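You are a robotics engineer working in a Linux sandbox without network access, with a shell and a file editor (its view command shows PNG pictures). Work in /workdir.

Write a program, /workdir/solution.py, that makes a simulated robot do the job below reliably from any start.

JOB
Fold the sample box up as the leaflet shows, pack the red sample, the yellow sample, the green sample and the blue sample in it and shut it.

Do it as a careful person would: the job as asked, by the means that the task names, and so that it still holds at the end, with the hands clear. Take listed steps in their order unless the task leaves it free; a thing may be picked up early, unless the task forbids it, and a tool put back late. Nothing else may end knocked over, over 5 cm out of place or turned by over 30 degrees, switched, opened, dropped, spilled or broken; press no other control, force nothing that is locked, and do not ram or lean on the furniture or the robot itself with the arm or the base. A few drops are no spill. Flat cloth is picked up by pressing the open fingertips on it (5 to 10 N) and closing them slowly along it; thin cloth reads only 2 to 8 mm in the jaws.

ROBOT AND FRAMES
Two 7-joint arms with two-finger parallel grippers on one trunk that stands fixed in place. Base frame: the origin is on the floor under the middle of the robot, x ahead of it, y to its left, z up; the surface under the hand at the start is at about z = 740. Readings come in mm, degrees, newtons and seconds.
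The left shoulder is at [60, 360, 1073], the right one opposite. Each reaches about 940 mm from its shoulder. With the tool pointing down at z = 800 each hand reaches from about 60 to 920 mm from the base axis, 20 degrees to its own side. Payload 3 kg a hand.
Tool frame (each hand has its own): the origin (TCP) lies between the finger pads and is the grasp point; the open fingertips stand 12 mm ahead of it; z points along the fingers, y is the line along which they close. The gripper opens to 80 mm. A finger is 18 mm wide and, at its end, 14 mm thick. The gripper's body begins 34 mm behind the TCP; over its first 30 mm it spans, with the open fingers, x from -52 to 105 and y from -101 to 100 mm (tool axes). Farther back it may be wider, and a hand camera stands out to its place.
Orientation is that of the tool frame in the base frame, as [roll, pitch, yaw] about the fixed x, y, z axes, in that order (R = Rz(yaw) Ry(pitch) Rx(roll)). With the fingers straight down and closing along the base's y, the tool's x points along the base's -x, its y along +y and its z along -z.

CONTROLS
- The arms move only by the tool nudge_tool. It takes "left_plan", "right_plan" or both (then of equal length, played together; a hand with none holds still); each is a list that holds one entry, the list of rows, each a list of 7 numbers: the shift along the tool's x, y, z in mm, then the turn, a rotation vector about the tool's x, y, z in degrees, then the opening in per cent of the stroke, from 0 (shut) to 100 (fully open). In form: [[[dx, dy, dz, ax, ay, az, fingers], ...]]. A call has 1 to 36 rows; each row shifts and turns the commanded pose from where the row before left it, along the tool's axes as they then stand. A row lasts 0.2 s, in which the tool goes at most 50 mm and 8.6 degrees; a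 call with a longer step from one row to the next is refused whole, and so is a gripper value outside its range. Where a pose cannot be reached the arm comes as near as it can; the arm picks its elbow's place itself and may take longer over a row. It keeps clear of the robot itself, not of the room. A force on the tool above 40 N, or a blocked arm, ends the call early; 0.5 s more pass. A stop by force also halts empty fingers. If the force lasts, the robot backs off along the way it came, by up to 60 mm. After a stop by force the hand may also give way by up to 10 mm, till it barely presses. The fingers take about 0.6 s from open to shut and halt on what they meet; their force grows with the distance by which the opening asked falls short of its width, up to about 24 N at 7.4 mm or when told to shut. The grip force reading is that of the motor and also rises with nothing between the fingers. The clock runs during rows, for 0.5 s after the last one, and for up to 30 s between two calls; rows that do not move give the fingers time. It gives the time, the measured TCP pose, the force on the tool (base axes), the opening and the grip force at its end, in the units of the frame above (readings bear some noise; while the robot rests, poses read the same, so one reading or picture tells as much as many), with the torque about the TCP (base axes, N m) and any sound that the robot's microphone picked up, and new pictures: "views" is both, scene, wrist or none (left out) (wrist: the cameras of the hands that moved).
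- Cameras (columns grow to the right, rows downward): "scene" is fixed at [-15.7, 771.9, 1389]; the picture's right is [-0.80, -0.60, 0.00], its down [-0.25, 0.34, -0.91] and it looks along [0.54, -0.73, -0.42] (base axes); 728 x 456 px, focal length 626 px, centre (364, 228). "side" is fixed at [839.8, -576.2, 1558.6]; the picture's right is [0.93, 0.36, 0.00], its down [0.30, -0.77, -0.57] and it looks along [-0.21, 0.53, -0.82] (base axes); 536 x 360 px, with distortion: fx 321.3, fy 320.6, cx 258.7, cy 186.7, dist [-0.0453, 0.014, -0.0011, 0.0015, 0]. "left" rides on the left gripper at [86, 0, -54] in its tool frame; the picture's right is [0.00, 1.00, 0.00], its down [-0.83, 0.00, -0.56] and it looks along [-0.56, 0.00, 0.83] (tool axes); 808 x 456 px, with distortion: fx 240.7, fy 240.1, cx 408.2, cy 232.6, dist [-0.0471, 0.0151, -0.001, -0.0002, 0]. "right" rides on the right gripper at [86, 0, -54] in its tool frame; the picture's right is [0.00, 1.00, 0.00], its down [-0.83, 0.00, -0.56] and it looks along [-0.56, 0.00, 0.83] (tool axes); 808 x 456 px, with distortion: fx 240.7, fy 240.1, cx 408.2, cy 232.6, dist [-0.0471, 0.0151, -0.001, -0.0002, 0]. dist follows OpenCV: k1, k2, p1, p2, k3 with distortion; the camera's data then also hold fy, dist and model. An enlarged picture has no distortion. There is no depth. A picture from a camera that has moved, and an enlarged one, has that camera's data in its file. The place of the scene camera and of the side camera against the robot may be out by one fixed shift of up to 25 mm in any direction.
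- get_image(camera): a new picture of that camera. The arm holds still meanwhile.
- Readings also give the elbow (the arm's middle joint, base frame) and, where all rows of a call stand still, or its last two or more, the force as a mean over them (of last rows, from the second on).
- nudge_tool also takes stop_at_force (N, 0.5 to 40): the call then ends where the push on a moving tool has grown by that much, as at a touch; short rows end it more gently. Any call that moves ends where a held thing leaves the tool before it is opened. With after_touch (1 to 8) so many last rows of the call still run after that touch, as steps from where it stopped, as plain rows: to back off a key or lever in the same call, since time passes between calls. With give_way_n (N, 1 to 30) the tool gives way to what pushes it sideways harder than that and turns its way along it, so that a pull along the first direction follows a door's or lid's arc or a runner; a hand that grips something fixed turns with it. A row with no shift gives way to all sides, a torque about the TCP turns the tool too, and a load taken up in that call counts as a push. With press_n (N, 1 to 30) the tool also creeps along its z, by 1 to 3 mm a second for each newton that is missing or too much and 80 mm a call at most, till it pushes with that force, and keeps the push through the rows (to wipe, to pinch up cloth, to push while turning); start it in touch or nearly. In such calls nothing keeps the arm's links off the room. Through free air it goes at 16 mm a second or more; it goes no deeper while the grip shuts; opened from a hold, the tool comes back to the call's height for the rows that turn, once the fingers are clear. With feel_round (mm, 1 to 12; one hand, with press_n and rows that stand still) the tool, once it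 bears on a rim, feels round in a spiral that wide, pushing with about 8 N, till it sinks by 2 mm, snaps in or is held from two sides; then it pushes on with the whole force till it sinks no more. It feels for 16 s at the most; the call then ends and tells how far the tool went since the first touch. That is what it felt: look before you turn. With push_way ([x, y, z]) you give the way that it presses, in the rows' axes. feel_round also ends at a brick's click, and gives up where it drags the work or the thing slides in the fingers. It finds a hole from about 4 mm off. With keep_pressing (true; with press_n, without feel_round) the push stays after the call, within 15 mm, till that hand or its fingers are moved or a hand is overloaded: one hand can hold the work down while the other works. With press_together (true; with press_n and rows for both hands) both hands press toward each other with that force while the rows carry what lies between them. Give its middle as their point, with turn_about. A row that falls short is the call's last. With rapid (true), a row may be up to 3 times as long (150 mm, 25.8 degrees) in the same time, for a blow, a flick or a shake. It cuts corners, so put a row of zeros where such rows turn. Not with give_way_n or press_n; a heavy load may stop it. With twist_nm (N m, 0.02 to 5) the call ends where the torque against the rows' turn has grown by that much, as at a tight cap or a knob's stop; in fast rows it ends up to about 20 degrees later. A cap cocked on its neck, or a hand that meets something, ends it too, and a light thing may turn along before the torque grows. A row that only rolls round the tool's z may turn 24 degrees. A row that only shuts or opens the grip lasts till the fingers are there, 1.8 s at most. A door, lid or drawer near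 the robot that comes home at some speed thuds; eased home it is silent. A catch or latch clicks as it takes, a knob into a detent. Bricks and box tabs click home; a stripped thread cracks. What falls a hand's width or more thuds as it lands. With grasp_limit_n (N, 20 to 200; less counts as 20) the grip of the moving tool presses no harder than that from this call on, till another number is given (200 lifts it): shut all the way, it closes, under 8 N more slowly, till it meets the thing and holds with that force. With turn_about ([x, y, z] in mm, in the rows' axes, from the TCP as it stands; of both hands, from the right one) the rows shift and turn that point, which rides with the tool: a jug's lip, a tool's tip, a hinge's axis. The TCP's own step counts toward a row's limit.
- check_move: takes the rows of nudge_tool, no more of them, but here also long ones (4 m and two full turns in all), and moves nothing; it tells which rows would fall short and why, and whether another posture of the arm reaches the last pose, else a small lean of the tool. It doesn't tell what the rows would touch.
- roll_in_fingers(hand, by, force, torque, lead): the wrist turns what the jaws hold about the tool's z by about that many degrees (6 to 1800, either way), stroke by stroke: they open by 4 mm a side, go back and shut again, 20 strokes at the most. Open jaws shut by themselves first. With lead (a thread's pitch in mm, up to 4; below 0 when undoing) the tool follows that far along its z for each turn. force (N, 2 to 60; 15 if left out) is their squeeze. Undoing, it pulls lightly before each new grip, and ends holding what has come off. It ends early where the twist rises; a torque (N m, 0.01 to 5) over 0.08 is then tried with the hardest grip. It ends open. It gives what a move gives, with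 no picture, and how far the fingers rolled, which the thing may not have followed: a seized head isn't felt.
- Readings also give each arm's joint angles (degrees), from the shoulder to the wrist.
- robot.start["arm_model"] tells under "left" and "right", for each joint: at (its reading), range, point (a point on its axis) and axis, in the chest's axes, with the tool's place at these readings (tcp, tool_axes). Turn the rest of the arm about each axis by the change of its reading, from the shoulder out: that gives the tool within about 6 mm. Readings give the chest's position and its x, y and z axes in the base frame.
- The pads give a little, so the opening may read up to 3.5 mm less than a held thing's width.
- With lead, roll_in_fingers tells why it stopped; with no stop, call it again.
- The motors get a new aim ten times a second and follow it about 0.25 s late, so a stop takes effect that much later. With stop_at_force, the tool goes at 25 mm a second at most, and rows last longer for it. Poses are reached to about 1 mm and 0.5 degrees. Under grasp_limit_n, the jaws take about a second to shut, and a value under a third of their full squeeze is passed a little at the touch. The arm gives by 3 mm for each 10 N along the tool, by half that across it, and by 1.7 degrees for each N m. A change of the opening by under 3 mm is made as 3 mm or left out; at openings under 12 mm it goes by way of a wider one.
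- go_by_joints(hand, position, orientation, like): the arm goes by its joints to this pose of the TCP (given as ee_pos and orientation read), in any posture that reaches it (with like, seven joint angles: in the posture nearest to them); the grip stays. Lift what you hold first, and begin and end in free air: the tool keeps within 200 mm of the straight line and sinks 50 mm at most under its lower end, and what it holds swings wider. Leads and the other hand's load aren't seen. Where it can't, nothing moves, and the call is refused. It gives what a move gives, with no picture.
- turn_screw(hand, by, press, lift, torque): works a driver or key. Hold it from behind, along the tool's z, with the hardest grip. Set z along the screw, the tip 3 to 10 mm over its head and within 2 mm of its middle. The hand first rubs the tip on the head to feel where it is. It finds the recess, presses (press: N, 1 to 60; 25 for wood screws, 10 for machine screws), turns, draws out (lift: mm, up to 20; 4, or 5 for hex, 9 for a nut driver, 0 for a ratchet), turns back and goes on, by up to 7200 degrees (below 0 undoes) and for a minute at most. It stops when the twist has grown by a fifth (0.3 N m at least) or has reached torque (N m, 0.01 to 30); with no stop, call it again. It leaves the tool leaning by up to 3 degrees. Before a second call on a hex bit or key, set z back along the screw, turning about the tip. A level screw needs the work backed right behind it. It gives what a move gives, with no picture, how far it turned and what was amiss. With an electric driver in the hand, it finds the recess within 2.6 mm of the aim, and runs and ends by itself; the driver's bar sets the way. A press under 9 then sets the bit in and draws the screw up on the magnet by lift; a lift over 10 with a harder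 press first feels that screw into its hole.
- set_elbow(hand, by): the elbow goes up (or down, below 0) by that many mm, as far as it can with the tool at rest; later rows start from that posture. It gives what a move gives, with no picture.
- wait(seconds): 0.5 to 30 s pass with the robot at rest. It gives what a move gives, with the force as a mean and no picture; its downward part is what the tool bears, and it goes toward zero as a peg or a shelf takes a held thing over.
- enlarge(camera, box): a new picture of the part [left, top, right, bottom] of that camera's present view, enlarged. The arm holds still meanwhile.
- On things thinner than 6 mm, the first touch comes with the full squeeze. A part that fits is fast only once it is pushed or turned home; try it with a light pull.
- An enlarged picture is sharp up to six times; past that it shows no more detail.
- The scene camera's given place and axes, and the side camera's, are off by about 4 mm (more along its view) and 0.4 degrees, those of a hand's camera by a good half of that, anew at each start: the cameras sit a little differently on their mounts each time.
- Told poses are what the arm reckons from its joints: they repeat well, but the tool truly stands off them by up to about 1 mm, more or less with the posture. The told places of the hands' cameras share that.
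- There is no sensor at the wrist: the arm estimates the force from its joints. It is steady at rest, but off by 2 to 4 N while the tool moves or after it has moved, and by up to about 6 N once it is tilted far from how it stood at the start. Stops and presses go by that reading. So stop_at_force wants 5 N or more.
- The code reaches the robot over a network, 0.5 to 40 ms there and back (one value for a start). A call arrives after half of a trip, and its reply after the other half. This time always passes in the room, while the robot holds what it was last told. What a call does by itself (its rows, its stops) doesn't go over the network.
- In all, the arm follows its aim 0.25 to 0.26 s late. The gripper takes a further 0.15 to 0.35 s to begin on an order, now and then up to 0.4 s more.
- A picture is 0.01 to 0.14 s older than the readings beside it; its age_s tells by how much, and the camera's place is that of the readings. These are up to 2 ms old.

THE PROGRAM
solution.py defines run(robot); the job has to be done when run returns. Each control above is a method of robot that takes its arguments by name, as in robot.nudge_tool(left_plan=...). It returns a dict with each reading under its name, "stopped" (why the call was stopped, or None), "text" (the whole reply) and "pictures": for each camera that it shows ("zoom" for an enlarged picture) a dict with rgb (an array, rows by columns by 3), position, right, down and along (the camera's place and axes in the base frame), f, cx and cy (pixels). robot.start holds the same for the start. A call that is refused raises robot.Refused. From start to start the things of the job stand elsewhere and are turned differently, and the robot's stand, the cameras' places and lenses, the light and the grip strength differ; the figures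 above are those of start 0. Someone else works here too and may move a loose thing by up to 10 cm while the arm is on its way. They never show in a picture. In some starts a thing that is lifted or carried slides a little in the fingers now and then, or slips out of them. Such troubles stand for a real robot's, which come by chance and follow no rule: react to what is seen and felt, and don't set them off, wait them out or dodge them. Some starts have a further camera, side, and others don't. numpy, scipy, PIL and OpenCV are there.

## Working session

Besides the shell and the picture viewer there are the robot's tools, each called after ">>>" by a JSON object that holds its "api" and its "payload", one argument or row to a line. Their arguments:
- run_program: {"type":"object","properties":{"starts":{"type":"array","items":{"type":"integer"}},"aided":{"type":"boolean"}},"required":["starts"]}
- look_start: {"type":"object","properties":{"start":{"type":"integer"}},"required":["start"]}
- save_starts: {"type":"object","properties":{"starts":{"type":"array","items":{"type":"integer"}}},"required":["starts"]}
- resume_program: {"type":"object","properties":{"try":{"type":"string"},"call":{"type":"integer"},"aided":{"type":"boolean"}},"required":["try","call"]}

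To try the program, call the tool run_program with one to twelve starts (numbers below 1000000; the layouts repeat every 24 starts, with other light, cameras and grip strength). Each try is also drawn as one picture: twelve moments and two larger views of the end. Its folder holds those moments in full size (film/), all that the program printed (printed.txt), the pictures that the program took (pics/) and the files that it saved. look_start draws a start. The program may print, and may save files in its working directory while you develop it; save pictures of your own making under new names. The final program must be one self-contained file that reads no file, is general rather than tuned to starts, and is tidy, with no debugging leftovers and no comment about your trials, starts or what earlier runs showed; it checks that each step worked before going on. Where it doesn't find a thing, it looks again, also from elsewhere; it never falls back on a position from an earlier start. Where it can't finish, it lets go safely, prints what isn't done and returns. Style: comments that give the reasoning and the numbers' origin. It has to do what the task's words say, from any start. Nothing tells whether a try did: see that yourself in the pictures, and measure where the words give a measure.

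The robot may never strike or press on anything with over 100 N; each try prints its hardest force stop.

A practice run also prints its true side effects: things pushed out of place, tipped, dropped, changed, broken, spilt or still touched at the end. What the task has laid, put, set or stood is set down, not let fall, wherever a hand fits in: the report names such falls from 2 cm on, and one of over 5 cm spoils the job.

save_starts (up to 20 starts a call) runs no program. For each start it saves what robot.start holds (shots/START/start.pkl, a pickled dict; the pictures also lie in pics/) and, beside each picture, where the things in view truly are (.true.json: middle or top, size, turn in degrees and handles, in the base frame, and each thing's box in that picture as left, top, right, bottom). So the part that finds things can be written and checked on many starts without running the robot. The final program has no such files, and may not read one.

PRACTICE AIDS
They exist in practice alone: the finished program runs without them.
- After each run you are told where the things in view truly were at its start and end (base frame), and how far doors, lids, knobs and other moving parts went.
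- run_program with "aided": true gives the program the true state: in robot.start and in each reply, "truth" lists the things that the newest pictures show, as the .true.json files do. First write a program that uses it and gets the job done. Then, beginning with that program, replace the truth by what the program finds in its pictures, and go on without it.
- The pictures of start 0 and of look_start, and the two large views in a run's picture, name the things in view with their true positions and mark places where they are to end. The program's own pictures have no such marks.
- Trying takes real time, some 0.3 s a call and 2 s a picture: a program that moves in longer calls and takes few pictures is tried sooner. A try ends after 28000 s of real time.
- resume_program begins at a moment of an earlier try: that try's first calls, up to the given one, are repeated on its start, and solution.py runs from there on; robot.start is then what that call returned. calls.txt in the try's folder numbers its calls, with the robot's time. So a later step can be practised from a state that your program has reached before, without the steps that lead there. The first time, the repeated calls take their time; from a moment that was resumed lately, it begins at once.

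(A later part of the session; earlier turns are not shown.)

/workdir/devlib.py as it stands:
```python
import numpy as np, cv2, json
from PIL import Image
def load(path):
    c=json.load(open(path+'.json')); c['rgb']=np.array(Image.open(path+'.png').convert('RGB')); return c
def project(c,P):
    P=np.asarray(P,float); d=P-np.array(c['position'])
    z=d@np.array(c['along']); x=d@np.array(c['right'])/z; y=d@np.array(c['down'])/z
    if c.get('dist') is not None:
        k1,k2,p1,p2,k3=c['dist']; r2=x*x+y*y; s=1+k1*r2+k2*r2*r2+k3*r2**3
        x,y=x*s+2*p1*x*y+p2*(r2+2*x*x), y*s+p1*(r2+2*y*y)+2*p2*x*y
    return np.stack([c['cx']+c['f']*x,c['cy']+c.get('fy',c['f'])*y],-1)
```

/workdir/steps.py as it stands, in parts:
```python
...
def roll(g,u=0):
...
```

```bash
cd /workdir; cat steps.py; nproc; free -g
```

```text
def slide(g,dx,dy=0):
    g.hop('right',(0,0,17),ori(0),80)
    g.press('right',12)
    p,R=g.c('right')
    g.go(right=(p+g.B.T@A(dx,dy,0),R),step=8,press_n=12,keep_pressing=True); g.show('slide','right')
    g.up('right',60); g.box()
def side(g,s,v=-45):
    RR=ori(90,8,-Y)
    g.hop('right',(s*160,v,30),RR,0,z=90)
    g.hop('left',(-s*20,45,18.5),ori(-90,20,Y),80)
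    g.press('left',22); g.show('hold','left'); g.box()
    f=lambda du,z:((s*(91.5+du+13.2),v,z+13.4),RR)
    g.go(right=f(49,0),step=5); g.show('edge','right')
    k=dict(press_n=12,push_way=g.way('right',-s*X),keep_pressing=True)
    g.go(right=(None,None),hold=6,**k); g.show('push','right','left')
    p=g.c('right')[0]
    g.go(right=[(p+44.6*A(s*(cs(a)[0]-1),0,cs(a)[1]),None) for a in range(3,64,3)],hold=10,**k); g.show('arc','right','left')
    g.go(right=[f(35,55),f(58,40),f(58,15)],step=10); g.show('off','right'); g.sync('right')
    g.go(right=[f(56,4),f(38,4),f(30,14),f(20,24),f(10,30),f(0,34)],step=5); g.show('90','right')
    g.go(right=[f(-10,34),f(-18,32),f(-25,27)],step=5); g.show('over','right')
    g.wait(8); g.show('held','right')
    g.go(right=[f(-10,36),f(10,42),f(20,70)],step=8); g.show('off','right')
    g.up('left',90)


def ear(g,su,sv,h,R,top=145,hold=8,trace=0):
    H=A(su*91.5,sv*68.5,36); t=su*sv
    def f(a,gap=0):
        e=rot(Z,t*a)@A(0,sv,0); n=rot(Z,t*a)@A(su,0,0)
        c=max((R@A(x,y,12) for x in (-8.75,8.75) for y in (-13.2,13.2)),key=lambda q:-q@n)
        return (H+e*37+n*(1.5+gap-c@n)+Z*np.interp(a,[0,70,110,150],[-7,10,10,4]),R)
    g.box(); g.hop(h,*f(0,22),0,z=90,slow=20); g.show('at',h)
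    if trace:
        for a in (0,15,30,45,60,75,90,105,120,135,top):
            g.go(**{h:f(a)},step=5); g.show(f'a{a}',h)
    else: g.go(**{h:[f(a) for a in np.linspace(0,top,16)]},step=10); g.show('turned',h)
    g.wait(hold); g.show('held',h)
    g.go(**{h:[f(a) for a in np.linspace(top,70,6)]},step=15); g.up(h,90); g.show('off',h)
def ears(g):
    g.hop('left',(-55,148,18),ori(-30,15,A(-.87,.5,0)),0); g.press('left',15); g.show('hold','left')
    ear(g,1,-1,'right',ori(90),trace=1); ear(g,-1,-1,'right',ori(90))
    ear(g,1,1,'right',ori(150,10,A(.87,-.5,0)))
    g.up('left',100)
    g.hop('right',(20,-150,17),ori(90),80); g.press('right',15); g.show('hold','right')
    g.sync('left'); ear(g,-1,1,'left',ori(-90))
def front_up(g):
    g.up('right',100); g.hop('left',(0,200,90),ori(0),0); g.hop('right',(0,-22,18),ori(90),80); g.press('right',20); g.show('hold','right'); g.box()
    R=ori(0); f=lambda dv,z:((0,71.5+dv+13.2,z+12.6),R)
    g.hop('left',*f(101,0),0,z=60)
    k=dict(press_n=8,push_way=g.way('left',-Y),keep_pressing=True)
    g.go(left=(None,None),hold=6,**k); g.show('push','left')
    p=g.c('left')[0]
    g.go(left=[(p+94.7*A(0,cs(a)[0]-1,cs(a)[1]),None) for a in range(2,51,2)],hold=10,**k); g.show('arc','left')
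    g.go(left=[f(85,95),f(112,70),f(112,40)],step=10); g.show('off','left'); g.sync('left')
    g.go(left=[f(110,10),f(80,14),f(60,30)],step=8); g.show('a','left')
    g.go(left=[f(42,40)],step=5); g.show('b','left')
    f=lambda dv,z:((0,71.5+dv+53.2,z+12.6),R,80)
    g.go(left=[f(42,42)],step=12); g.show('c','left')
    g.go(left=[f(20,50)],step=5); g.show('d','left')
    g.go(left=[f(2,52)],step=5); g.show('e','left')
    g.wait(6)
    g.go(left=[f(30,60),f(70,90)],step=10); g.show('off','left')
def roll(g,u=0):
    g.hop('right',(0,-140,18),ori(90),80); g.press('right',20); g.show('hold','right'); g.box()
    R=ori(0); w=28; f=lambda v,z:((u,v+13.2+w/2,z+12),R,w)
    g.hop('left',*f(145,64),z=100)
    for q in ((110,66),(90,80),(74,86),(62,82),(50,74),(40,63),(35,50),(34,40),(34,30),(34,20),(34,13)):
        g.go(left=f(*q),step=5); g.show(str(q),'left')
    g.pic('left')
    for w in (20,14,0):
        g.go(left=((u,73+2-max(w,13)/2,25),R,w),hold=3); g.show(f'w{w}','left')
    print(g.r['left_gripper_force'])
    g.go(left=(None,None,24)); g.show('open','left'); g.up('left',100); g.show('off','left'); g.pic('left')
def holdat(g,h,u,v,R,w,N=20,z=110):
    low=max(-(R@A(x,y,12))[2] for x in (-7.5,7.5) for y in (-13.2-w/2,13.2+w/2))
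    g.hop(h,(u,v,3.3+low+1),R,w,z=z); f0=g.F(h)[2]
    g.rel(h,(0,0,-1-N/2.8),step=3,hold=1); g.show('hold',h)
def iwpt(fw,ph,d,off=1.5):
    wt=min(.75*ph,90); a=np.radians([fw,fw+wt,fw+ph])
    v=71.5+45.5*np.cos(a[0])+6*np.cos(a[1])+d*np.cos(a[2])+off*np.sin(a[2])
    z=1.5+45.5*np.sin(a[0])+6*np.sin(a[1])+d*np.sin(a[2])-off*np.cos(a[2])
    return v,z
def sidept(th,d=33): c,s=cs(th); return d*c+1.5*s,1.5+d*s-1.5*c
def over(g,s,top=160,v=-45):
    V=dict(views='wrist'); RR=ori(90,8,-Y); f=lambda du,z:((s*(91.5+du+13.2),v,z+13.4),RR)
    g.hop('right',*f(35,30),0,z=90)
    holdat(g,'left',-s*22,45,ori(-90,8,Y),80); g.box()
    g.go(right=[f(*sidept(a)) for a in range(80,131,10)],step=6,**V); g.show('130','right')
    g.go(right=[f(*sidept(a)) for a in np.linspace(135,top,5)],step=4,**V); g.show('over','right')
    g.wait(8); g.show('held','right')
    g.go(right=[f(*sidept(a)) for a in range(150,79,-10)]+[f(25,36),f(25,80)],step=10,**V); g.show('off','right')
    g.up('left',90)
def ear(g,su,sv,h,a0=-40,top=140,hold=8,trace=0):
    H=A(su*91.5,sv*68.5,19); t=su*sv; R=ori(-30*t); V=dict(views='wrist')
    n60=rot(Z,t*60)@A(su,0,0); sy=np.sign(n60@R[:,1])
    def f(a,gap=0):
        e=rot(Z,t*a)@A(0,sv,0); n=rot(Z,t*a)@A(su,0,0)
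        c=max((R@A(x,sy*y,0) for x in (-8.75,8.75) for y in (40,53)),key=lambda q:-q@n)
        return (H+e*38+n*(1.5+gap)-c,R)
    g.box(); g.hop(h,*f(a0,4),80,z=90,slow=20,**V); g.show('at',h)
    if trace:
        for a in (-15,0,15,30,60,90,120,top):
            g.go(**{h:f(a)},step=5,**V); g.show(f'a{a}',h)
    else: g.go(**{h:[f(a) for a in np.linspace(a0,top,18)]},step=10,**V); g.show('turned',h)
    g.wait(hold)
    g.go(**{h:[f(a) for a in np.linspace(top,60,6)]},step=15); g.up(h,90,**V); g.show('off',h)
def onp(name,ang,p,R):
    Rp,tp=panel(name,ang); return (Rp@A(*p)+tp,Rp@R)
def wingpose(s,be,a,r=24,v=-196,ga=90,cam=1,lid=0):
    c,sn=cs(ga); b=A(s*sn,-c,0); x=cam*A(-s*c,-sn,0)
    return onp('FWG' if s>0 else 'NW',{'BW':be,'LID':lid,'NW':a,'FWG':a},(s*(87.5+r),v,0),frame(-b,x=x))
FOLD={'NW':(A(-87.5,-216,0),-X,-Y),'FWG':(A(87.5,-216,0),X,-Y),'FL':(A(0,-249.7,0),-Y,-X)}
def grip(n,be,a,p,ga,w,r=24,lid=0,dn=0):
    """outer finger's tip corner on the outer face of panel n (at angle a), pads at pitch p, cone ga"""
    H,o,e=FOLD[n]; c,s=cs(a); K=H+r*(c*o+s*Z)-1.5*(c*Z-s*o)+dn*Z
    c,s=cs(p); d=c*o+s*Z; m=c*Z-s*o; cg,sg=cs(ga)
    b=cg*e+sg*d; x=sg*e-cg*d
    return onp('LID',{'BW':be,'LID':lid},K+12*b-(8.75 if n!='FL' else 0)*x+m*max(w,3)/2,frame(-b,x=x))+(w,)
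def lin(f,a,b,n): return [f(*(np.array(a,float)+(np.array(b,float)-a)*k/n)) for k in range(1,n+1)]
def wide(q,w): return (q[0],q[1],w)
def raise_bw(g):
    V=dict(views='wrist'); f=lambda be,a:grip('NW',be,a,a,50,0,r=14)
    p,R,_=f(0,30); b=-R[:,2]
    g.go(right=(p+45*b+100*Z,R,60)); g.show('above','right'); print(g.r['right_joint angles'])
    g.go(right=(p+45*b,R,60),step=20); g.sync('right')
    g.go(right=(p,R,60),step=10,**V); g.show('in','right'); print(g.r['right_joint angles'])
    g.go(right=(None,None,0),hold=4,**V); g.show('shut','right')
    g.go(right=lin(f,(0,30),(30,20),6),step=12,**V); g.show('30','right')
    g.go(right=lin(f,(30,20),(90,10),10),step=12,**V); g.show('90','right'); print(g.r['right_joint angles'])
    g.wait(8); g.snap()
    g.go(right=lin(f,(90,10),(55,10),6),step=12,**V); g.show('55','right')
    g.go(right=(None,None,70),hold=4,**V); g.show('open','right')
    g.rel('right',-60*g.c('right')[1][:,2],step=15,**V); g.show('out','right')
def grip(n,be,a,p,ga,w,r=24,lid=0,dn=0,cam=1,de=0):
    H,o,e=FOLD[n]; c,s=cs(a); K=H+r*(c*o+s*Z)-1.5*(c*Z-s*o)+dn*Z+de*e
    c,s=cs(p); d=c*o+s*Z; m=c*Z-s*o; cg,sg=cs(ga)
    b=cg*e+sg*d; x=sg*e-cg*d
    return onp('LID',{'BW':be,'LID':lid},K+12*b-(8.75 if n!='FL' else 0)*x+m*max(w,3)/2,frame(-b,x=cam*x))+(w,)
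def J(g,h='right'): print('   J',g.r[h+'_joint angles'])
def raise_bw(g):
    V=dict(views='wrist'); f=lambda be,a:grip('NW',be,a,a,40,0,r=14,cam=-1,de=-20)
    p,R,_=f(0,40); b=-R[:,2]
    g.go(right=(p+A(0,-30,110),ori(-30),60)); g.show('above','right'); J(g)
    g.go(right=(p+50*b+20*Z,R,60),step=20); g.sync('right'); J(g)
    g.go(right=(p,R,60),step=10,**V); g.show('in','right'); J(g)
    g.go(right=(None,None,0),hold=4,**V); g.show('shut','right')
    g.go(right=lin(f,(0,40),(30,20),6),step=12,**V); g.show('30','right'); J(g)
    g.go(right=lin(f,(30,20),(90,10),10),step=12,**V); g.show('90','right'); J(g)
    g.wait(8); g.snap()
    g.go(right=lin(f,(90,10),(55,10),6),step=12,**V); g.show('55','right')
    g.go(right=(None,None,70),hold=4,**V); g.show('open','right')
    g.rel('right',(-45,0,20),step=15,**V); g.show('out','right')
def holdat(g,h,u,v,R,w,N=20,z=110,top=3.3):
    c=min((R@A(x,0,12) for x in (-7.5,7.5)),key=lambda q:q[2]) if abs(R[2,0])>.02 else R@A(0,0,12)
    g.hop(h,A(u,v,top+1)-c,R,w,z=z)
    g.rel(h,(0,0,-1-N/2.8),step=3,hold=1); g.show('hold',h)
def wingfold(g,n,be,p0=0,ga=30,top=165,hold=8):
    V=dict(views='wrist'); H='right'; s=1 if n=='FWG' else -1
    f=lambda be,a,ga:grip(n,be,a,a,ga,0)
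    p,R,_=f(be,p0,ga); b=-R[:,2]
    g.up(H,260); g.go(right=(A(p[0]+s*45,p[1]-30,260),ori(split(H,R)[1]),70))
    g.go(right=(p+A(s*35,0,0)+25*b,R,70),step=20); g.sync(H); J(g)
    g.go(right=(p,R,70),step=10,**V); g.show('in',H)
    g.go(right=(None,None,0),hold=4,**V); g.show('shut',H); J(g)
    g.go(right=lin(f,(be,p0,ga),(55,45,ga),6),step=12,**V); g.show('45',H)
    g.go(right=lin(f,(55,45,ga),(55,92,ga),6),step=12,**V); g.show('92',H); J(g)
    k=lambda be,a,ga,w,r:grip(n,be,a,90,ga,w,r)
    g.go(right=k(55,95,ga,25,24),hold=3,**V); g.show('opened',H)
    g.go(right=lin(k,(55,95,ga,25,24),(25,100,55,25,24),5),step=12,**V); g.show('25',H)
    g.go(right=lin(k,(25,100,55,25,24),(0,105,80,25,24),5),step=12,**V); g.show('down',H); J(g)
    g.go(right=lin(k,(0,105,80,25,24),(0,135,80,25,25),4),step=5,**V); g.show('135',H)
    g.go(right=lin(k,(0,135,80,25,25),(0,top,80,25,26),4),step=5,**V); g.show('top',H)
    g.wait(hold)
    g.go(right=lin(k,(0,top,80,25,26),(0,80,80,25,26),6),step=8,**V); g.show('back',H)
    g.go(right=(None,None,60),hold=2); g.up(H,130,**V); g.show('off',H)
def tilt_bw(g,ul=-20,ur=20):
    V=dict(views='wrist'); P=A(0,73,0)
    t=lambda a,w=0:(P+rot(X,-a)@(A(ul,68.5,40)-P),rot(X,-a)@ori(0),w)
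    g.hop('left',*t(0,40),z=100); g.go(left=t(0),hold=4,**V); g.show('pinched','left')
    g.go(left=lin(t,(0,),(15,),5),step=5,turn=3,**V); g.show('tilted','left')
    R=ori(0,40,-Y); c=rot(X,40)@Y
    def f(v,z,w=60): return (A(ur,v,z)-12*R[:,2]+c*w/2,R,w)
    arc=lambda be,r=195:f(-71.5-r*cs(be)[0],r*cs(be)[1])
    g.go(right=f(-300,170)); g.go(right=f(-290,75),step=20); g.sync('right'); J(g)
    g.go(right=f(-256,66),step=10,**V); g.show('under','right')
    g.go(right=lin(arc,(21,),(32,),3),step=10,**V); g.show('hooked','right')
    g.go(left=lin(t,(15,),(0,),5),step=5,turn=3,**V); g.show('flat','left')
    g.rel('left',(0,0,-3),step=3)
    g.go(right=lin(arc,(32,),(60,),5),step=15,**V); g.show('60','right')
    g.go(right=lin(arc,(60,),(90,),5),step=15,**V); g.show('90','right')
    g.go(right=lin(arc,(90,),(99,),2),step=10,**V); g.show('99','right'); J(g)
    g.wait(8); g.snap()
    g.go(right=lin(arc,(99,),(45,),8),step=15,**V); g.show('45','right')
    g.go(right=[arc(38),arc(38,245),arc(50,290)],step=15,**V); g.show('out','right')
    g.go(left=(None,None,50),hold=3); g.up('left',100)
def fold(g,n,be,p=45,ga=30,top=165,hold=8,b2=None):
    V=dict(views='wrist'); H='right'; b2=b2 or be
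    f=lambda be,a,ga:grip(n,be,a,a,ga,0)
    q=lambda dn:wide(grip(n,be,p,p,ga,0,dn=dn),80)
    P,R,_=q(60)
    g.up(H,230); g.go(right=(A(P[0],P[1],max(230,P[2])),R,80))
    g.go(right=q(60),step=20); g.sync(H); J(g)
    g.go(right=q(0),step=10,**V); g.show('in',H)
    g.go(right=(None,None,0),hold=4,**V); g.show('shut',H); J(g)
    g.go(right=lin(f,(be,p,ga),(b2,92,ga),6),step=12,**V); g.show('92',H); J(g)
    k=lambda be,a,ga,w,r:grip(n,be,a,90,ga,w,r); g9=90 if n=='FL' else 80
    g.go(right=k(b2,95,ga,25,24),hold=3,**V); g.show('opened',H)
    g.go(right=lin(k,(b2,95,ga,25,24),(0,105,g9,25,24),8),step=12,**V); g.show('down',H); J(g)
    g.go(right=lin(k,(0,105,g9,25,24),(0,135,g9,25,25),4),step=5,**V); g.show('135',H)
    g.go(right=lin(k,(0,135,g9,25,25),(0,top,g9,25,26),4),step=5,**V); g.show('top',H)
    g.wait(hold)
    g.go(right=lin(k,(0,top,g9,25,26),(0,90,g9,25,26),6),step=8,**V); g.show('back',H)
    g.go(right=wide(k(0,90,g9,25,26),60),hold=2); g.up(H,150,**V); g.show('off',H)
def bend(g,n,be=35,p=45,ga=30,top=98,b2=45,lay=False):
    V=dict(views='wrist'); H='right'
    f=lambda be,a:grip(n,be,a,a,ga,0)
    q=lambda dn:wide(grip(n,be,p,p,ga,0,dn=dn),80)
    P,R,_=q(60)
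    g.up(H,220); g.go(right=(A(P[0],P[1],max(220,P[2])),R,80))
    g.go(right=q(60),step=20); g.sync(H); J(g)
    g.go(right=q(0),step=10,**V); g.show('in',H)
    g.go(right=(None,None,0),hold=4,**V); g.show('shut',H); J(g)
    g.go(right=lin(f,(be,p),(b2,top),8),step=12,**V); g.show('top',H); J(g)
    if lay: g.wait(5)
    g.go(right=wide(f(b2,top),50),hold=3,**V); g.show('opened',H)
    g.rel(H,-60*g.c(H)[1][:,2],step=20,**V); g.show('off',H)
def flatten(g,n,y1=31,lead=5,top=165,hold=8,w=50):
    V=dict(views='wrist'); H='right'; Hh,o,e=FOLD[n]; Hh=Hh+(A(0,36,1.5) if n!='FL' else A(0,0,1.5))
    R=ori(90) if n!='FL' else ori(0)
    f=lambda x,y:(Hh+(x-w/2)*o+(y+12)*Z,R,w)
    arc=lambda a,r=26:f(r*cs(a)[0]+1.5*cs(a)[1]-lead*min(1,(180-a)/60),r*cs(a)[1]-1.5*cs(a)[0])
    g.hop(H,*f(42,y1),z=130,**V); g.show('at',H)
    g.go(right=[f(22,y1),arc(90)],step=5,**V); g.show('90',H)
    g.go(right=lin(arc,(90,),(120,),3),step=4,**V); g.show('120',H)
    g.go(right=lin(arc,(120,),(145,),3),step=4,**V); g.show('145',H)
    g.go(right=lin(arc,(145,),(top,),3),step=4,**V); g.show('top',H)
    g.wait(hold)
    g.go(right=lin(arc,(top,),(90,),6)+[f(12,28)],step=8); g.up(H,120,**V); g.show('off',H)
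def tilt2(g,ul=-20,ur=20,L=178):
    V=dict(views='wrist'); P=A(0,73,0)
    t=lambda a,w=0:(P+rot(X,-a)@(A(ul,68.5,40)-P),rot(X,-a)@ori(0),w)
    g.hop('left',*t(0,40),z=100); g.go(left=t(0),hold=4,**V); g.show('pinched','left')
    g.go(left=lin(t,(0,),(15,),5),step=5,turn=3,**V); g.show('tilted','left')
    R=ori(0,40,-Y); c=rot(X,40)@Y
    def f(v,z,w=80): return (A(ur,v,z)-12*R[:,2]+c*w/2,R,w)
    arc=lambda be,r=L-20:f(-71.5-r*cs(be)[0],r*cs(be)[1])
    g.go(right=f(-100-L+15,190)); g.go(right=f(-100-L+15,75),step=20); g.sync('right'); J(g)
    g.go(right=arc(24),step=10,**V); g.show('under','right')
    g.go(right=lin(arc,(24,),(45,),3),step=10,**V); g.show('hooked','right')
    g.go(left=lin(t,(15,),(-2,),5),step=5,turn=3,**V); g.show('flat','left')
    g.rel('left',(0,0,-3),step=3)
    g.go(right=lin(arc,(45,),(97,),9),step=15,**V); g.show('97','right'); J(g)
    g.wait(8); g.snap()
    g.go(right=lin(arc,(97,),(40,),8),step=15,**V); g.show('45','right')
    g.go(right=[arc(36),arc(36,L+30),arc(50,L+80)],step=15,**V); g.show('out','right')
    g.go(left=(None,None,50),hold=3); g.up('left',100)
def lidpt(be,li,s,lean,u=0):
    """closed right tips on the lid's outer face, s from the lid hinge"""
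    R=ori(90,lean,-Y); Rp,tp=panel('LID',{'BW':be,'LID':li}); K=Rp@A(u,-117.2-s,-1.5)+tp; n=Rp@Z
    c=max((R@A(x,0,12) for x in (-7.5,7.5)),key=lambda q:q@n)
    return (K-c,R,0)
def shut(g):
    V=dict(views='wrist'); H='right'
    holdat(g,'left',0,71,ori(-90,30,Y),80,N=20,z=100,top=48.5)
    p,R,_=lidpt(38,0,122,60); g.up(H,220); g.go(right=(p+A(0,-40,100),R,0)); g.go(right=(p+A(0,-35,5),R,0),step=20); g.sync(H); J(g)
    g.go(right=(p,R,0),step=10,**V); g.show('under',H)
    g.go(right=lin(lidpt,(38,0,122,60),(88,8,115,25),8),step=12,**V); g.show('up',H)
    g.go(right=lin(lidpt,(88,8,115,25),(90,30,115,15),4),step=10,**V); g.show('30',H)
    g.go(right=lin(lidpt,(90,30,115,15),(90,50,115,10),4),step=10,**V); g.show('50',H)
    g.go(left=(g.c('left')[0]+A(0,60,60),None),step=20,**V); g.show('left off','left')
    for a0,a in ((50,60),(60,70),(70,78),(78,84),(84,88),(88,90),(90,91.5),(91.5,93)):
        g.go(right=lin(lidpt,(90,a0,115,10),(90,a,115,10),2),step=5,hold=1,**V); g.show(f'{a}',H)
        if g.F(H)[2]>15: break
    g.up(H,150,**V); g.show('off',H); g.wait(20); g.pic(H); g.show('later',H); g.snap()
def shut2(g):
    V=dict(views='wrist'); H='right'
    holdat(g,'left',0,71,ori(-90,30,Y),80,N=20,z=100,top=48.5)
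    p,R,_=lidpt(38,0,122,60); g.up(H,220); g.go(right=(p+A(0,-40,100),R,0)); g.go(right=(p+A(0,-35,5),R,0),step=20); g.sync(H)
    g.go(right=(p,R,0),step=10,**V); g.show('under',H)
    g.go(right=lin(lidpt,(38,0,122,60),(88,8,115,25),8),step=12,**V); g.show('up',H)
    g.go(right=lin(lidpt,(88,8,115,25),(84,40,115,15),4),step=10,**V); g.show('40',H)
    g.go(right=lin(lidpt,(84,40,115,15),(80,58,115,10),4),step=10,**V); g.show('58',H)
    g.go(left=(g.c('left')[0]+A(0,60,60),None),step=20,**V); g.show('left off','left'); g.box()
    P=[(80,58),(78,72),(78,80),(78,86),(80,88),(84,89),(88,89),(90,90),(90,92)]
    for a,b in zip(P,P[1:]):
        g.go(right=lin(lidpt,a+(115,10),b+(115,10),2),step=5,hold=1,**V); g.show(f'{b}',H)
        if g.F(H)[2]>15: break
    g.wait(8)
    for i in range(3):
        g.rel(H,(0,0,5),step=3,hold=2,**V); g.show('rel',H)
    g.up(H,150,**V); g.show('off',H); g.wait(20); g.pic(H); g.show('later',H); g.snap()
def lidpt(be,li,s,lean,u=0):
    R=ori(90,lean,-Y); Rp,tp=panel('LID',{'BW':be,'LID':li}); K=Rp@A(u,-117.2-s,-1.5)+tp; n=Rp@Z
    return (K-R@A(0,0,12)-n*7.5*abs(n@R[:,0]),R,0)
def shut3(g,fl):
    V=dict(views='wrist'); H='right'
    R=ori(-90,25,Y); c=R@A(-8.75,0,12)
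    f=lambda v,z:(A(0,v,z)-c,R,80)
    holdat(g,'left',0,70,ori(-90,45,Y),80,N=20,z=100,top=48.5)
    p,Rr,_=lidpt(38,0,100,60); g.up(H,220); g.go(right=(p+A(0,-40,100),Rr,0)); g.go(right=(p+A(0,-35,5),Rr,0),step=20); g.sync(H)
    g.go(right=(p,Rr,0),step=10,**V); g.show('under',H)
    g.go(right=lin(lidpt,(38,0,100,60),(88,8,95,30),8),step=12,**V); g.show('up',H)
    g.go(right=lin(lidpt,(88,8,95,30),(90.5,58,95,30),6),step=12,**V); g.show('58',H,'left')
    g.rel('left',(0,0,11),step=4); g.rel('left',(0,40,0),step=10); g.go(left=f(95,62),step=5,**V); g.show('lifted','left')
    g.go(right=lin(lidpt,(90.5,58,95,30),(90.5,69,95,30),2),step=6,**V); g.show('69',H)
    def tip(a):
        Rp,tp=panel('FL',{'BW':90.5,'LID':69,'FL':a}); q=Rp@A(0,-286.9,-1.5)+tp
        return f(q[1]-1.2,q[2]-2.7)
    g.go(left=tip(fl),step=4,**V); g.show('touch','left')
    g.go(left=lin(tip,(fl,),(102,),5),step=3,hold=1,**V); g.show('tucked','left')
    for a in (75,81):
        g.go(right=lidpt(90,a,95,30),step=4,hold=1,**V); g.show(f'{a}',H,'left')
        if g.F(H)[2]>15: raise Stop('jam')
    g.go(left=(g.c('left')[0]+A(0,30,10),None),step=10,**V); g.show('left off','left')
    g.go(left=(g.c('left')[0]+A(0,60,60),None),step=20)
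    for a in (86,90,93,96):
        g.go(right=lidpt(90,a,95,30),step=4,hold=1,**V); g.show(f'{a}',H)
        if g.F(H)[2]>12: break
    g.wait(8)
    for a in (92,88,80):
        g.go(right=lidpt(90,a,95,30),step=4,hold=1,**V); g.show(f'rel {a}',H)
    g.rel(H,(0,-50,80),step=10,**V); g.show('off',H); g.wait(30); g.pic(H); g.show('later',H); g.snap()
2
               total        used        free      shared  buff/cache   available
Mem:               3           0           3           0           0           3
Swap:              0           0           0
```

```bash
cd /workdir; sed -n '/^def run/,$p' runs/062_start1/solution.py; cat wrap.txt; python3 - <<'E'
import pickle
D,T=pickle.load(open('runs/062_start1/data.pkl','rb'))
for i,d in enumerate(D):
    p=d['pic']; print(i,d['hand'],p['rgb'].shape,[round(x,2) for x in p['position']],round(p['f'],1),p['cx'],p['cy'],p.get('dist'),p.get('age_s'))
print(D[0]['pic'].keys()); print(D[0]['r'].keys() if isinstance(D[0]['r'],dict) else D[0]['r']); print(D[0]['keys'])
print(D[3]['pic']['position'],D[3]['pic']['right'],D[3]['pic']['down'],D[3]['pic']['along'],D[3]['r'])
for k,t in T.items(): print(k,{a:b for a,b in t.items() if a not in('name',)})
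E
```

```text
def run(robot):
    g=Rig(robot); D=[]; I=np.eye(3)
    def base(p,R,w=80): return (g.B.T@(A(*p)-g.C),g.B.T@R,w)
    def shot(h,box=None):
        r=g.note(robot.get_image(camera=h) if box is None else robot.enlarge(camera=h,box=box))
        D.append(dict(hand=h,pic=r['pictures'][h if box is None else 'zoom'],r={k:v for k,v in g.r.items() if k.startswith(('left','right'))},keys=list(r.keys())))
    g.go(left=base((560,100,1050),DOWN),right=base((560,-300,1050),DOWN),hold=2); shot('left'); shot('right')
    g.go(left=base((540,g.C[1]+400,1050),DOWN),hold=2); shot('left')
    for yaw in (0,90,180,-80):
        R=ori(yaw); p=A(-20,-50,180)+R[:,0]*10
        g.go(right=(p,R,80),hold=2); shot('right'); shot('right',[150,0,660,288])
    R=rot(Y,34)@DOWN
    for u,v in ((-50,90),(50,90),(50,-180),(-50,-180)):
        g.go(right=(A(u-20,v,230)-R@A(86,0,-54),R,80),hold=2); shot('right',[258,148,558,318])
    g.go(right=base((500,-450,1020),ori(45)))
    for yaw in (-90,-180,0):
        R=ori(yaw); p=A(-70,150,180)
        g.go(left=(p,R,80),hold=2); shot('left')
    t=g.T['red sample']
    for dy,lean in ((0,0),(90,0)):
        yaw=(t['yaw']+dy+90)%180-180
        R=ori(yaw); g.go(left=base(A(*t['centre'][:2],850),R),hold=2); shot('left'); shot('left',[304,173,512,291])
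    pickle.dump((D,g.T),open('data.pkl','wb'))
_run=run
def run(robot):
    try: _run(robot)
    except Stop as e:
        print('ABORT',e)
        try: robot.enlarge(camera='side',box=[120,60,380,240])
        except Exception: pass
    finally: print('\n'*4000)
_run=run
def run(robot):
    try: _run(robot)
    except Stop as e:
        print('ABORT',e)
        try: robot.enlarge(camera='side',box=[120,60,380,240])
        except Exception: pass
    finally: print('\n'*4000)
0 left (456, 808, 3) [np.float64(473.6), np.float64(100.5), np.float64(1104.2)] 240.7 408.2 232.6 [-0.0471  0.0151 -0.001  -0.0002  0.    ] 0.098
1 right (456, 808, 3) [np.float64(475.0), np.float64(-301.8), np.float64(1103.7)] 240.7 408.2 232.6 [-0.0471  0.0151 -0.001  -0.0002  0.    ] 0.123
2 left (456, 808, 3) [np.float64(453.1), np.float64(175.9), np.float64(1104.4)] 240.7 408.2 232.6 [-0.0471  0.0151 -0.001  -0.0002  0.    ] 0.12
3 right (456, 808, 3) [np.float64(531.2), np.float64(-294.8), np.float64(973.1)] 240.7 408.2 232.6 [-0.0471  0.0151 -0.001  -0.0002  0.    ] 0.108
4 right (455, 808, 3) [np.float64(531.1), np.float64(-294.8), np.float64(973.1)] 367.6 408.8 366.6 None 0.105
5 right (456, 808, 3) [np.float64(642.8), np.float64(-372.3), np.float64(974.1)] 240.7 408.2 232.6 [-0.0471  0.0151 -0.001  -0.0002  0.    ] 0.097
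6 right (455, 808, 3) [np.float64(642.8), np.float64(-372.3), np.float64(974.1)] 367.6 408.8 366.6 None 0.113
7 right (456, 808, 3) [np.float64(719.5), np.float64(-261.1), np.float64(973.8)] 240.7 408.2 232.6 [-0.0471  0.0151 -0.001  -0.0002  0.    ] 0.095
8 right (455, 808, 3) [np.float64(719.5), np.float64(-261.1), np.float64(973.8)] 367.6 408.8 366.6 None 0.092
9 right (456, 808, 3) [np.float64(592.7), np.float64(-188.3), np.float64(973.3)] 240.7 408.2 232.6 [-0.0471  0.0151 -0.001  -0.0002  0.    ] 0.092
10 right (455, 808, 3) [np.float64(592.7), np.float64(-188.3), np.float64(973.3)] 367.6 408.8 366.6 None 0.122
11 right (455, 808, 3) [np.float64(552.8), np.float64(-149.0), np.float64(969.4)] 629.3 404.2 226.0 None 0.113
12 right (455, 808, 3) [np.float64(651.2), np.float64(-131.4), np.float64(969.1)] 629.3 404.2 226.0 None 0.093
13 right (455, 808, 3) [np.float64(697.4), np.float64(-398.0), np.float64(969.1)] 629.3 404.2 226.0 None 0.118
14 right (455, 808, 3) [np.float64(599.0), np.float64(-414.6), np.float64(968.8)] 629.3 404.2 226.0 None 0.121
15 left (456, 808, 3) [np.float64(525.2), np.float64(-3.9), np.float64(974.8)] 240.7 408.2 232.6 [-0.0471  0.0151 -0.001  -0.0002  0.    ] 0.09
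16 left (456, 808, 3) [np.float64(624.6), np.float64(-73.0), np.float64(975.3)] 240.7 408.2 232.6 [-0.0471  0.0151 -0.001  -0.0002  0.    ] 0.105
17 left (456, 808, 3) [np.float64(455.8), np.float64(-103.2), np.float64(975.1)] 240.7 408.2 232.6 [-0.0471  0.0151 -0.001  -0.0002  0.    ] 0.106
18 left (456, 808, 3) [np.float64(451.8), np.float64(76.0), np.float64(904.0)] 240.7 408.2 232.6 [-0.0471  0.0151 -0.001  -0.0002  0.    ] 0.122
19 left (455, 808, 3) [np.float64(451.8), np.float64(76.0), np.float64(904.0)] 916.1 404.5 229.5 None 0.119
20 left (456, 808, 3) [np.float64(561.0), np.float64(129.5), np.float64(904.0)] 240.7 408.2 232.6 [-0.0471  0.0151 -0.001  -0.0002  0.    ] 0.121
21 left (455, 808, 3) [np.float64(561.0), np.float64(129.5), np.float64(904.0)] 916.1 404.5 229.5 None 0.117
dict_keys(['position', 'right', 'down', 'along', 'f', 'cx', 'cy', 'fy', 'dist', 'model', 'age_s', 'rgb'])
dict_keys(['left_ee_pos', 'left_orientation', 'left_ft_force', 'left_mean force', 'left_moment', 'left_width', 'left_gripper_force', 'left_joint angles', 'left_elbow', 'right_ee_pos', 'right_orientation', 'right_ft_force', 'right_mean force', 'right_moment', 'right_width', 'right_gripper_force', 'right_joint angles', 'right_elbow', "left joints allow a turn about the tool's z of", "right joints allow a turn about the tool's z of"])
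['stopped', 'text', 'taken', 'truth', 'pictures']
[ 531.2 -294.8  973.1] [-0.173   0.9849  0.0029] [0.8141 0.1413 0.5634] [ 0.5544  0.0998 -0.8263] {'left_ee_pos': [540.1, 175.1, 1050.0], 'left_orientation': [180.0, 0.0, -179.9], 'left_ft_force': [-0.3, -0.8, 1.0], 'left_mean force': [-0.39, -0.65, 0.88], 'left_moment': [0.13, -0.05, 0.17], 'left_width': 80.0, 'left_gripper_force': 0.0, 'left_joint angles': [12.5, -4.3, 8.4, 126.9, 0.8, 57.4, 20.6], 'left_elbow': [112.9, 336.0, 1394.0], 'right_ee_pos': [614.9, -278.6, 919.4], 'right_orientation': [179.9, 0.1, -170.1], 'right_ft_force': [0.0, 0.4, -0.7], 'right_mean force': [0.3, 0.77, -1.27], 'right_moment': [0.1, 0.12, 0.16], 'right_width': 80.0, 'right_gripper_force': 0.0, 'right_joint angles': [2.9, 14.1, 5.5, 124.5, -1.9, 41.4, -0.3], 'right_elbow': [216.1, -343.9, 1360.1], "right joints allow a turn about the tool's z of": [120.0, -240.0]}
sample box {'centre': [636.0, -224.0, 741.0], 'size': [183.0, 143.0, 3.0], 'yaw': -170.0, 'tilt': 0, 'foot_top_z': [740.0, 743.0], 't': 48.7}
red sample {'centre': [534.0, 48.0, 755.0], 'size': [72.0, 25.0, 31.0], 'yaw': -109.0, 'tilt': 0, 'foot_top_z': [740.0, 771.0], 't': 48.7}
inside {'top': [636.0, -226.0, 743.0], 'size': [156.0, 106.0], 'yaw': -170.0, 't': 48.7}
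yellow sample {'centre': [719.0, 43.0, 755.0], 'size': [72.0, 25.0, 31.0], 'yaw': -178.0, 'tilt': 0, 'foot_top_z': [740.0, 771.0], 't': 48.7}
green sample {'centre': [640.0, 13.0, 755.0], 'size': [72.0, 25.0, 31.0], 'yaw': 117.0, 'tilt': 0, 'foot_top_z': [740.0, 771.0], 't': 48.7}
blue sample {'centre': [730.0, 108.0, 755.0], 'size': [72.0, 25.0, 31.0], 'yaw': -12.0, 'tilt': 0, 'foot_top_z': [740.0, 771.0], 't': 48.7}
right back ear {'centre': [539.0, -336.0, 741.0], 'handles': [[547.0, -354.0, 741.0]], 'moves': 'turns', 'axis': [-0.99, -0.17, 0.0], 'pivot': [534.0, -311.0, 741.0], 'now': 0.0, 'shut_open': [90.0, 0.0], 't': 48.7}
right side {'centre': [523.0, -244.0, 741.0], 'moves': 'turns', 'axis': [-0.17, 0.99, 0.0], 'pivot': [546.0, -240.0, 741.0], 'now': 0.0, 'shut_open': [90.0, 0.0], 't': 48.7}
right lid wing {'centre': [565.0, -425.0, 741.0], 'handles': [[555.0, -437.0, 741.0]], 'moves': 'turns', 'axis': [-0.17, 0.99, 0.0], 'pivot': [581.0, -420.0, 741.0], 'now': 0.0, 'shut_open': [90.0, 0.0], 't': 48.7}
right front ear {'centre': [507.0, -148.0, 741.0], 'handles': [[507.0, -126.0, 741.0]], 'moves': 'turns', 'axis': [0.99, 0.17, 0.0], 'pivot': [511.0, -177.0, 741.0], 'now': -0.0, 'shut_open': [90.0, 0.0], 't': 48.7}
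leaflet {'centre': [948.0, -221.0, 873.0], 'size': [420.0, 193.0, 265.0], 'yaw': -91.0, 'tilt': 0, 'foot_top_z': [740.0, 1005.0], 't': 27.6}
back wall {'centre': [652.0, -317.0, 741.0], 'moves': 'turns', 'axis': [-0.99, -0.17, 0.0], 'pivot': [648.0, -295.0, 741.0], 'now': -0.0, 'shut_open': [90.0, 0.0], 't': 43.5}
lid {'centre': [667.0, -405.0, 741.0], 'moves': 'turns', 'axis': [-0.99, -0.17, 0.0], 'pivot': [656.0, -339.0, 741.0], 'now': -0.0, 'shut_open': [90.0, 0.0], 't': 48.7}
front wall {'centre': [620.0, -131.0, 741.0], 'moves': 'turns', 'axis': [0.99, 0.17, 0.0], 'pivot': [623.0, -154.0, 741.0], 'now': -0.0, 'shut_open': [90.0, 0.0], 't': 48.7}
wall top {'centre': [615.0, -106.0, 741.0], 'moves': 'turns', 'axis': [0.99, 0.17, 0.0], 'pivot': [616.0, -109.0, 741.0], 'now': -0.0, 'shut_open': [90.0, 0.0], 't': 48.7}
inner wall {'centre': [611.0, -81.0, 741.0], 'handles': [[608.0, -67.0, 741.0]], 'moves': 'turns', 'axis': [0.99, 0.17, 0.0], 'pivot': [615.0, -103.0, 741.0], 'now': 0.0, 'shut_open': [90.0, 0.0], 't': 48.7}
piston needle {'centre': [397.0, 210.0, 772.0], 'size': [23.0, 23.0, 40.0], 'yaw': 90.0, 'tilt': 0, 'foot_top_z': [752.0, 792.0], 't': 48.7}
needle stand {'centre': [373.0, 260.0, 757.0], 'size': [150.0, 90.0, 34.0], 'yaw': -90.0, 'tilt': 0, 'foot_top_z': [740.0, 774.0], 't': 48.7}
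left back ear {'centre': [764.0, -297.0, 741.0], 'handles': [[758.0, -317.0, 741.0]], 'moves': 'turns', 'axis': [-0.99, -0.17, 0.0], 'pivot': [760.0, -272.0, 741.0], 'now': 0.0, 'shut_open': [90.0, 0.0], 't': 29.3}
left side {'centre': [748.0, -205.0, 741.0], 'moves': 'turns', 'axis': [0.17, -0.99, 0.0], 'pivot': [726.0, -209.0, 741.0], 'now': 0.0, 'shut_open': [90.0, 0.0], 't': 43.5}
left lid wing {'centre': [770.0, -390.0, 741.0], 'handles': [[784.0, -398.0, 741.0]], 'moves': 'turns', 'axis': [0.17, -0.99, 0.0], 'pivot': [753.0, -390.0, 741.0], 'now': 0.0, 'shut_open': [90.0, 0.0], 't': 29.3}
left front ear {'centre': [731.0, -109.0, 741.0], 'handles': [[719.0, -89.0, 741.0]], 'moves': 'turns', 'axis': [0.99, 0.17, 0.0], 'pivot': [737.0, -137.0, 741.0], 'now': -0.0, 'shut_open': [90.0, 0.0], 't': 48.7}
lid flap {'centre': [682.0, -488.0, 741.0], 'handles': [[683.0, -499.0, 741.0]], 'moves': 'turns', 'axis': [-0.99, -0.17, 0.0], 'pivot': [678.0, -470.0, 741.0], 'now': 0.0, 'shut_open': [90.0, 0.0], 't': 31.7}
valve spring {'centre': [349.0, 210.0, 760.0], 'size': [15.0, 15.0, 20.0], 'yaw': 90.0, 'tilt': 0, 'foot_top_z': [750.0, 770.0], 't': 48.7}
```

View /workdir/runs/062_start1/pics/003_right.png

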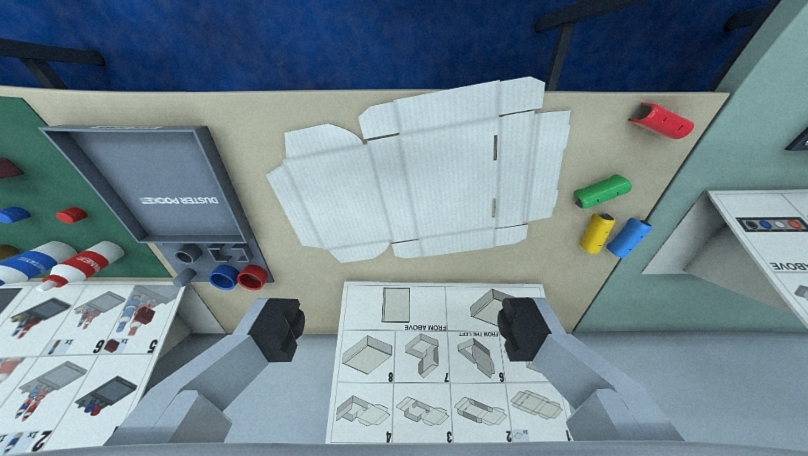

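View /workdir/runs/062_start1/pics/008_right.png

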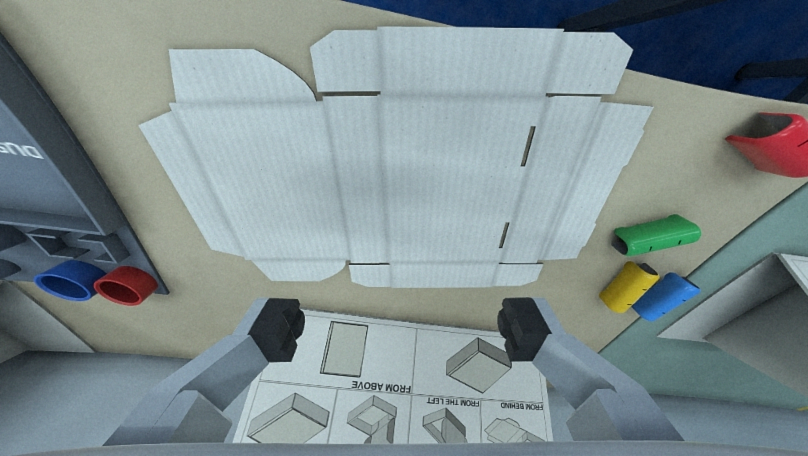

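View /workdir/runs/062_start1/pics/022_zoom.png

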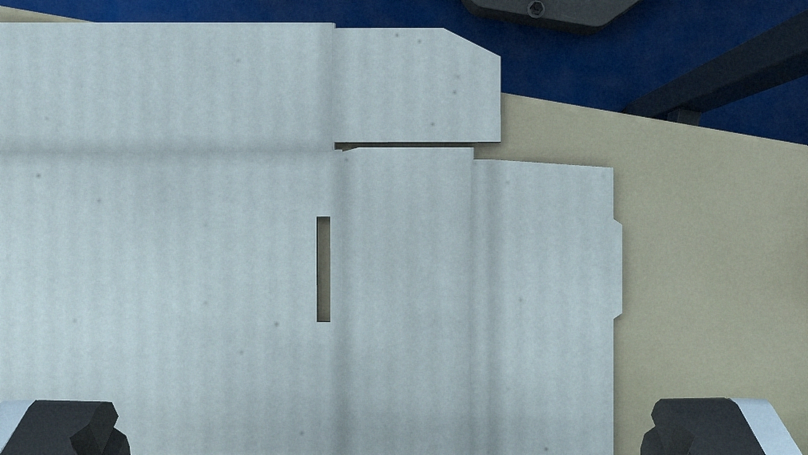

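```bash
mkdir -p /workdir/src && cd /workdir && cat > src/10_geometry.py <<'E'
# ---------------------------------------------------------------------------
# Geometry helpers (mm and degrees throughout)
# ---------------------------------------------------------------------------

X, Y, Z = np.eye(3)
DOWN = np.diag([-1.0, 1.0, -1.0])  # fingers straight down, closing along y


class Trouble(Exception):
    """A step could not be done."""


def vec(*parts):
    return np.array(parts, float)


def unit(v):
    v = np.asarray(v, float)
    return v / np.linalg.norm(v)


def cos_sin(deg):
    return np.cos(np.radians(deg)), np.sin(np.radians(deg))


def rot(axis, deg):
    x, y, z = unit(axis)
    k = np.array([[0, -z, y], [z, 0, -x], [-y, x, 0]])
    c, s = cos_sin(deg)
    return np.eye(3) + s * k + (1 - c) * k @ k


def wrap(deg, period=360.0):
    return (deg + period / 2) % period - period / 2


def tool(yaw, lean=0.0, toward=X):
    """Fingers down, turned by yaw, then the wrist leant toward a direction."""
    upright = rot(Z, yaw) @ DOWN
    return rot(np.cross(Z, toward), lean) @ upright if lean else upright


def sweep(path, start, end, steps):
    """path(*values) at even steps after the start values up to the end."""
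    start, end = np.atleast_1d(start), np.atleast_1d(end)
    return [path(*(start + (end - start) * k / steps)) for k in range(1, steps + 1)]


class Solid:
    """A convex prism: an outline in its own x-y plane between two heights."""

    def __init__(self, outline, low, high):
        outline = np.array(outline, float)
        side = np.roll(outline, -1, 0) - outline
        if np.sum(outline[:, 0] * side[:, 1] - outline[:, 1] * side[:, 0]) < 0:
            outline = outline[::-1]
            side = np.roll(outline, -1, 0) - outline
        out = np.c_[side[:, 1], -side[:, 0]] / np.linalg.norm(side, axis=1)[:, None]
        self.outline = outline
        self.normals = np.vstack([Z, -Z, np.c_[out, np.zeros(len(out))]])
        self.offsets = np.r_[high, -low, np.sum(out * outline, 1)]

    def holds(self, points):
        return np.all(points @ self.normals.T <= self.offsets, 1)

    def hit(self, eye, rays):
        """How far along each ray it is entered (inf: missed), and by which face."""
        speed = rays @ self.normals.T
        speed[np.abs(speed) < 1e-9] = 1e-9
        reach = (self.offsets - self.normals @ eye) / speed
        entering = np.where(speed < 0, reach, -np.inf)
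        enter = entering.max(1)
        leave = np.where(speed > 0, reach, np.inf).min(1)
        return np.where((enter < leave) & (enter > 0), enter, np.inf), entering.argmax(1)


def block(x0, x1, y0, y1, z0, z1):
    return Solid([(x0, y0), (x1, y0), (x1, y1), (x0, y1)], z0, z1)
E
cat > /tmp/ortho1.py <<'E'
import pickle,numpy as np,cv2,sys
sys.path.insert(0,'/workdir')
from devlib import project
from lib1 import rot,Z
D,T=pickle.load(open('runs/062_start1/data.pkl','rb'))
b=T['sample box']; B=rot(Z,b['yaw']-180); C=np.array(b['centre'])+[0,0,2]
out=[]
for i,(u0,u1,v0,v1) in ((11,(-145,10,40,180)),(14,(-145,10,-295,-55))):
    s=6
    U,V=np.meshgrid(np.arange(u0,u1,1/s),np.arange(v0,v1,1/s),indexing='ij')
    P=C+np.stack([U,V,0*U],-1)@B.T
    q=project(D[i]['pic'],P).astype(np.float32)
    im=cv2.remap(D[i]['pic']['rgb'],q[...,0],q[...,1],cv2.INTER_CUBIC)
    for u in range((u0+9)//10*10,u1,10):
        cv2.line(im,(0,(u-u0)*s),(8,(u-u0)*s),(255,0,0)); cv2.putText(im,str(u),(10,(u-u0)*s+4),0,.4,(255,0,0))
    for v in range((v0+9)//10*10,v1,10):
        cv2.line(im,((v-v0)*s,0),((v-v0)*s,8),(255,0,0)); cv2.putText(im,str(v),((v-v0)*s-12,20),0,.4,(255,0,0))
    cv2.imwrite(f'v/o{i}.png',im[...,::-1])
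E
python3 /tmp/ortho1.py
```

```text
(no output)
```

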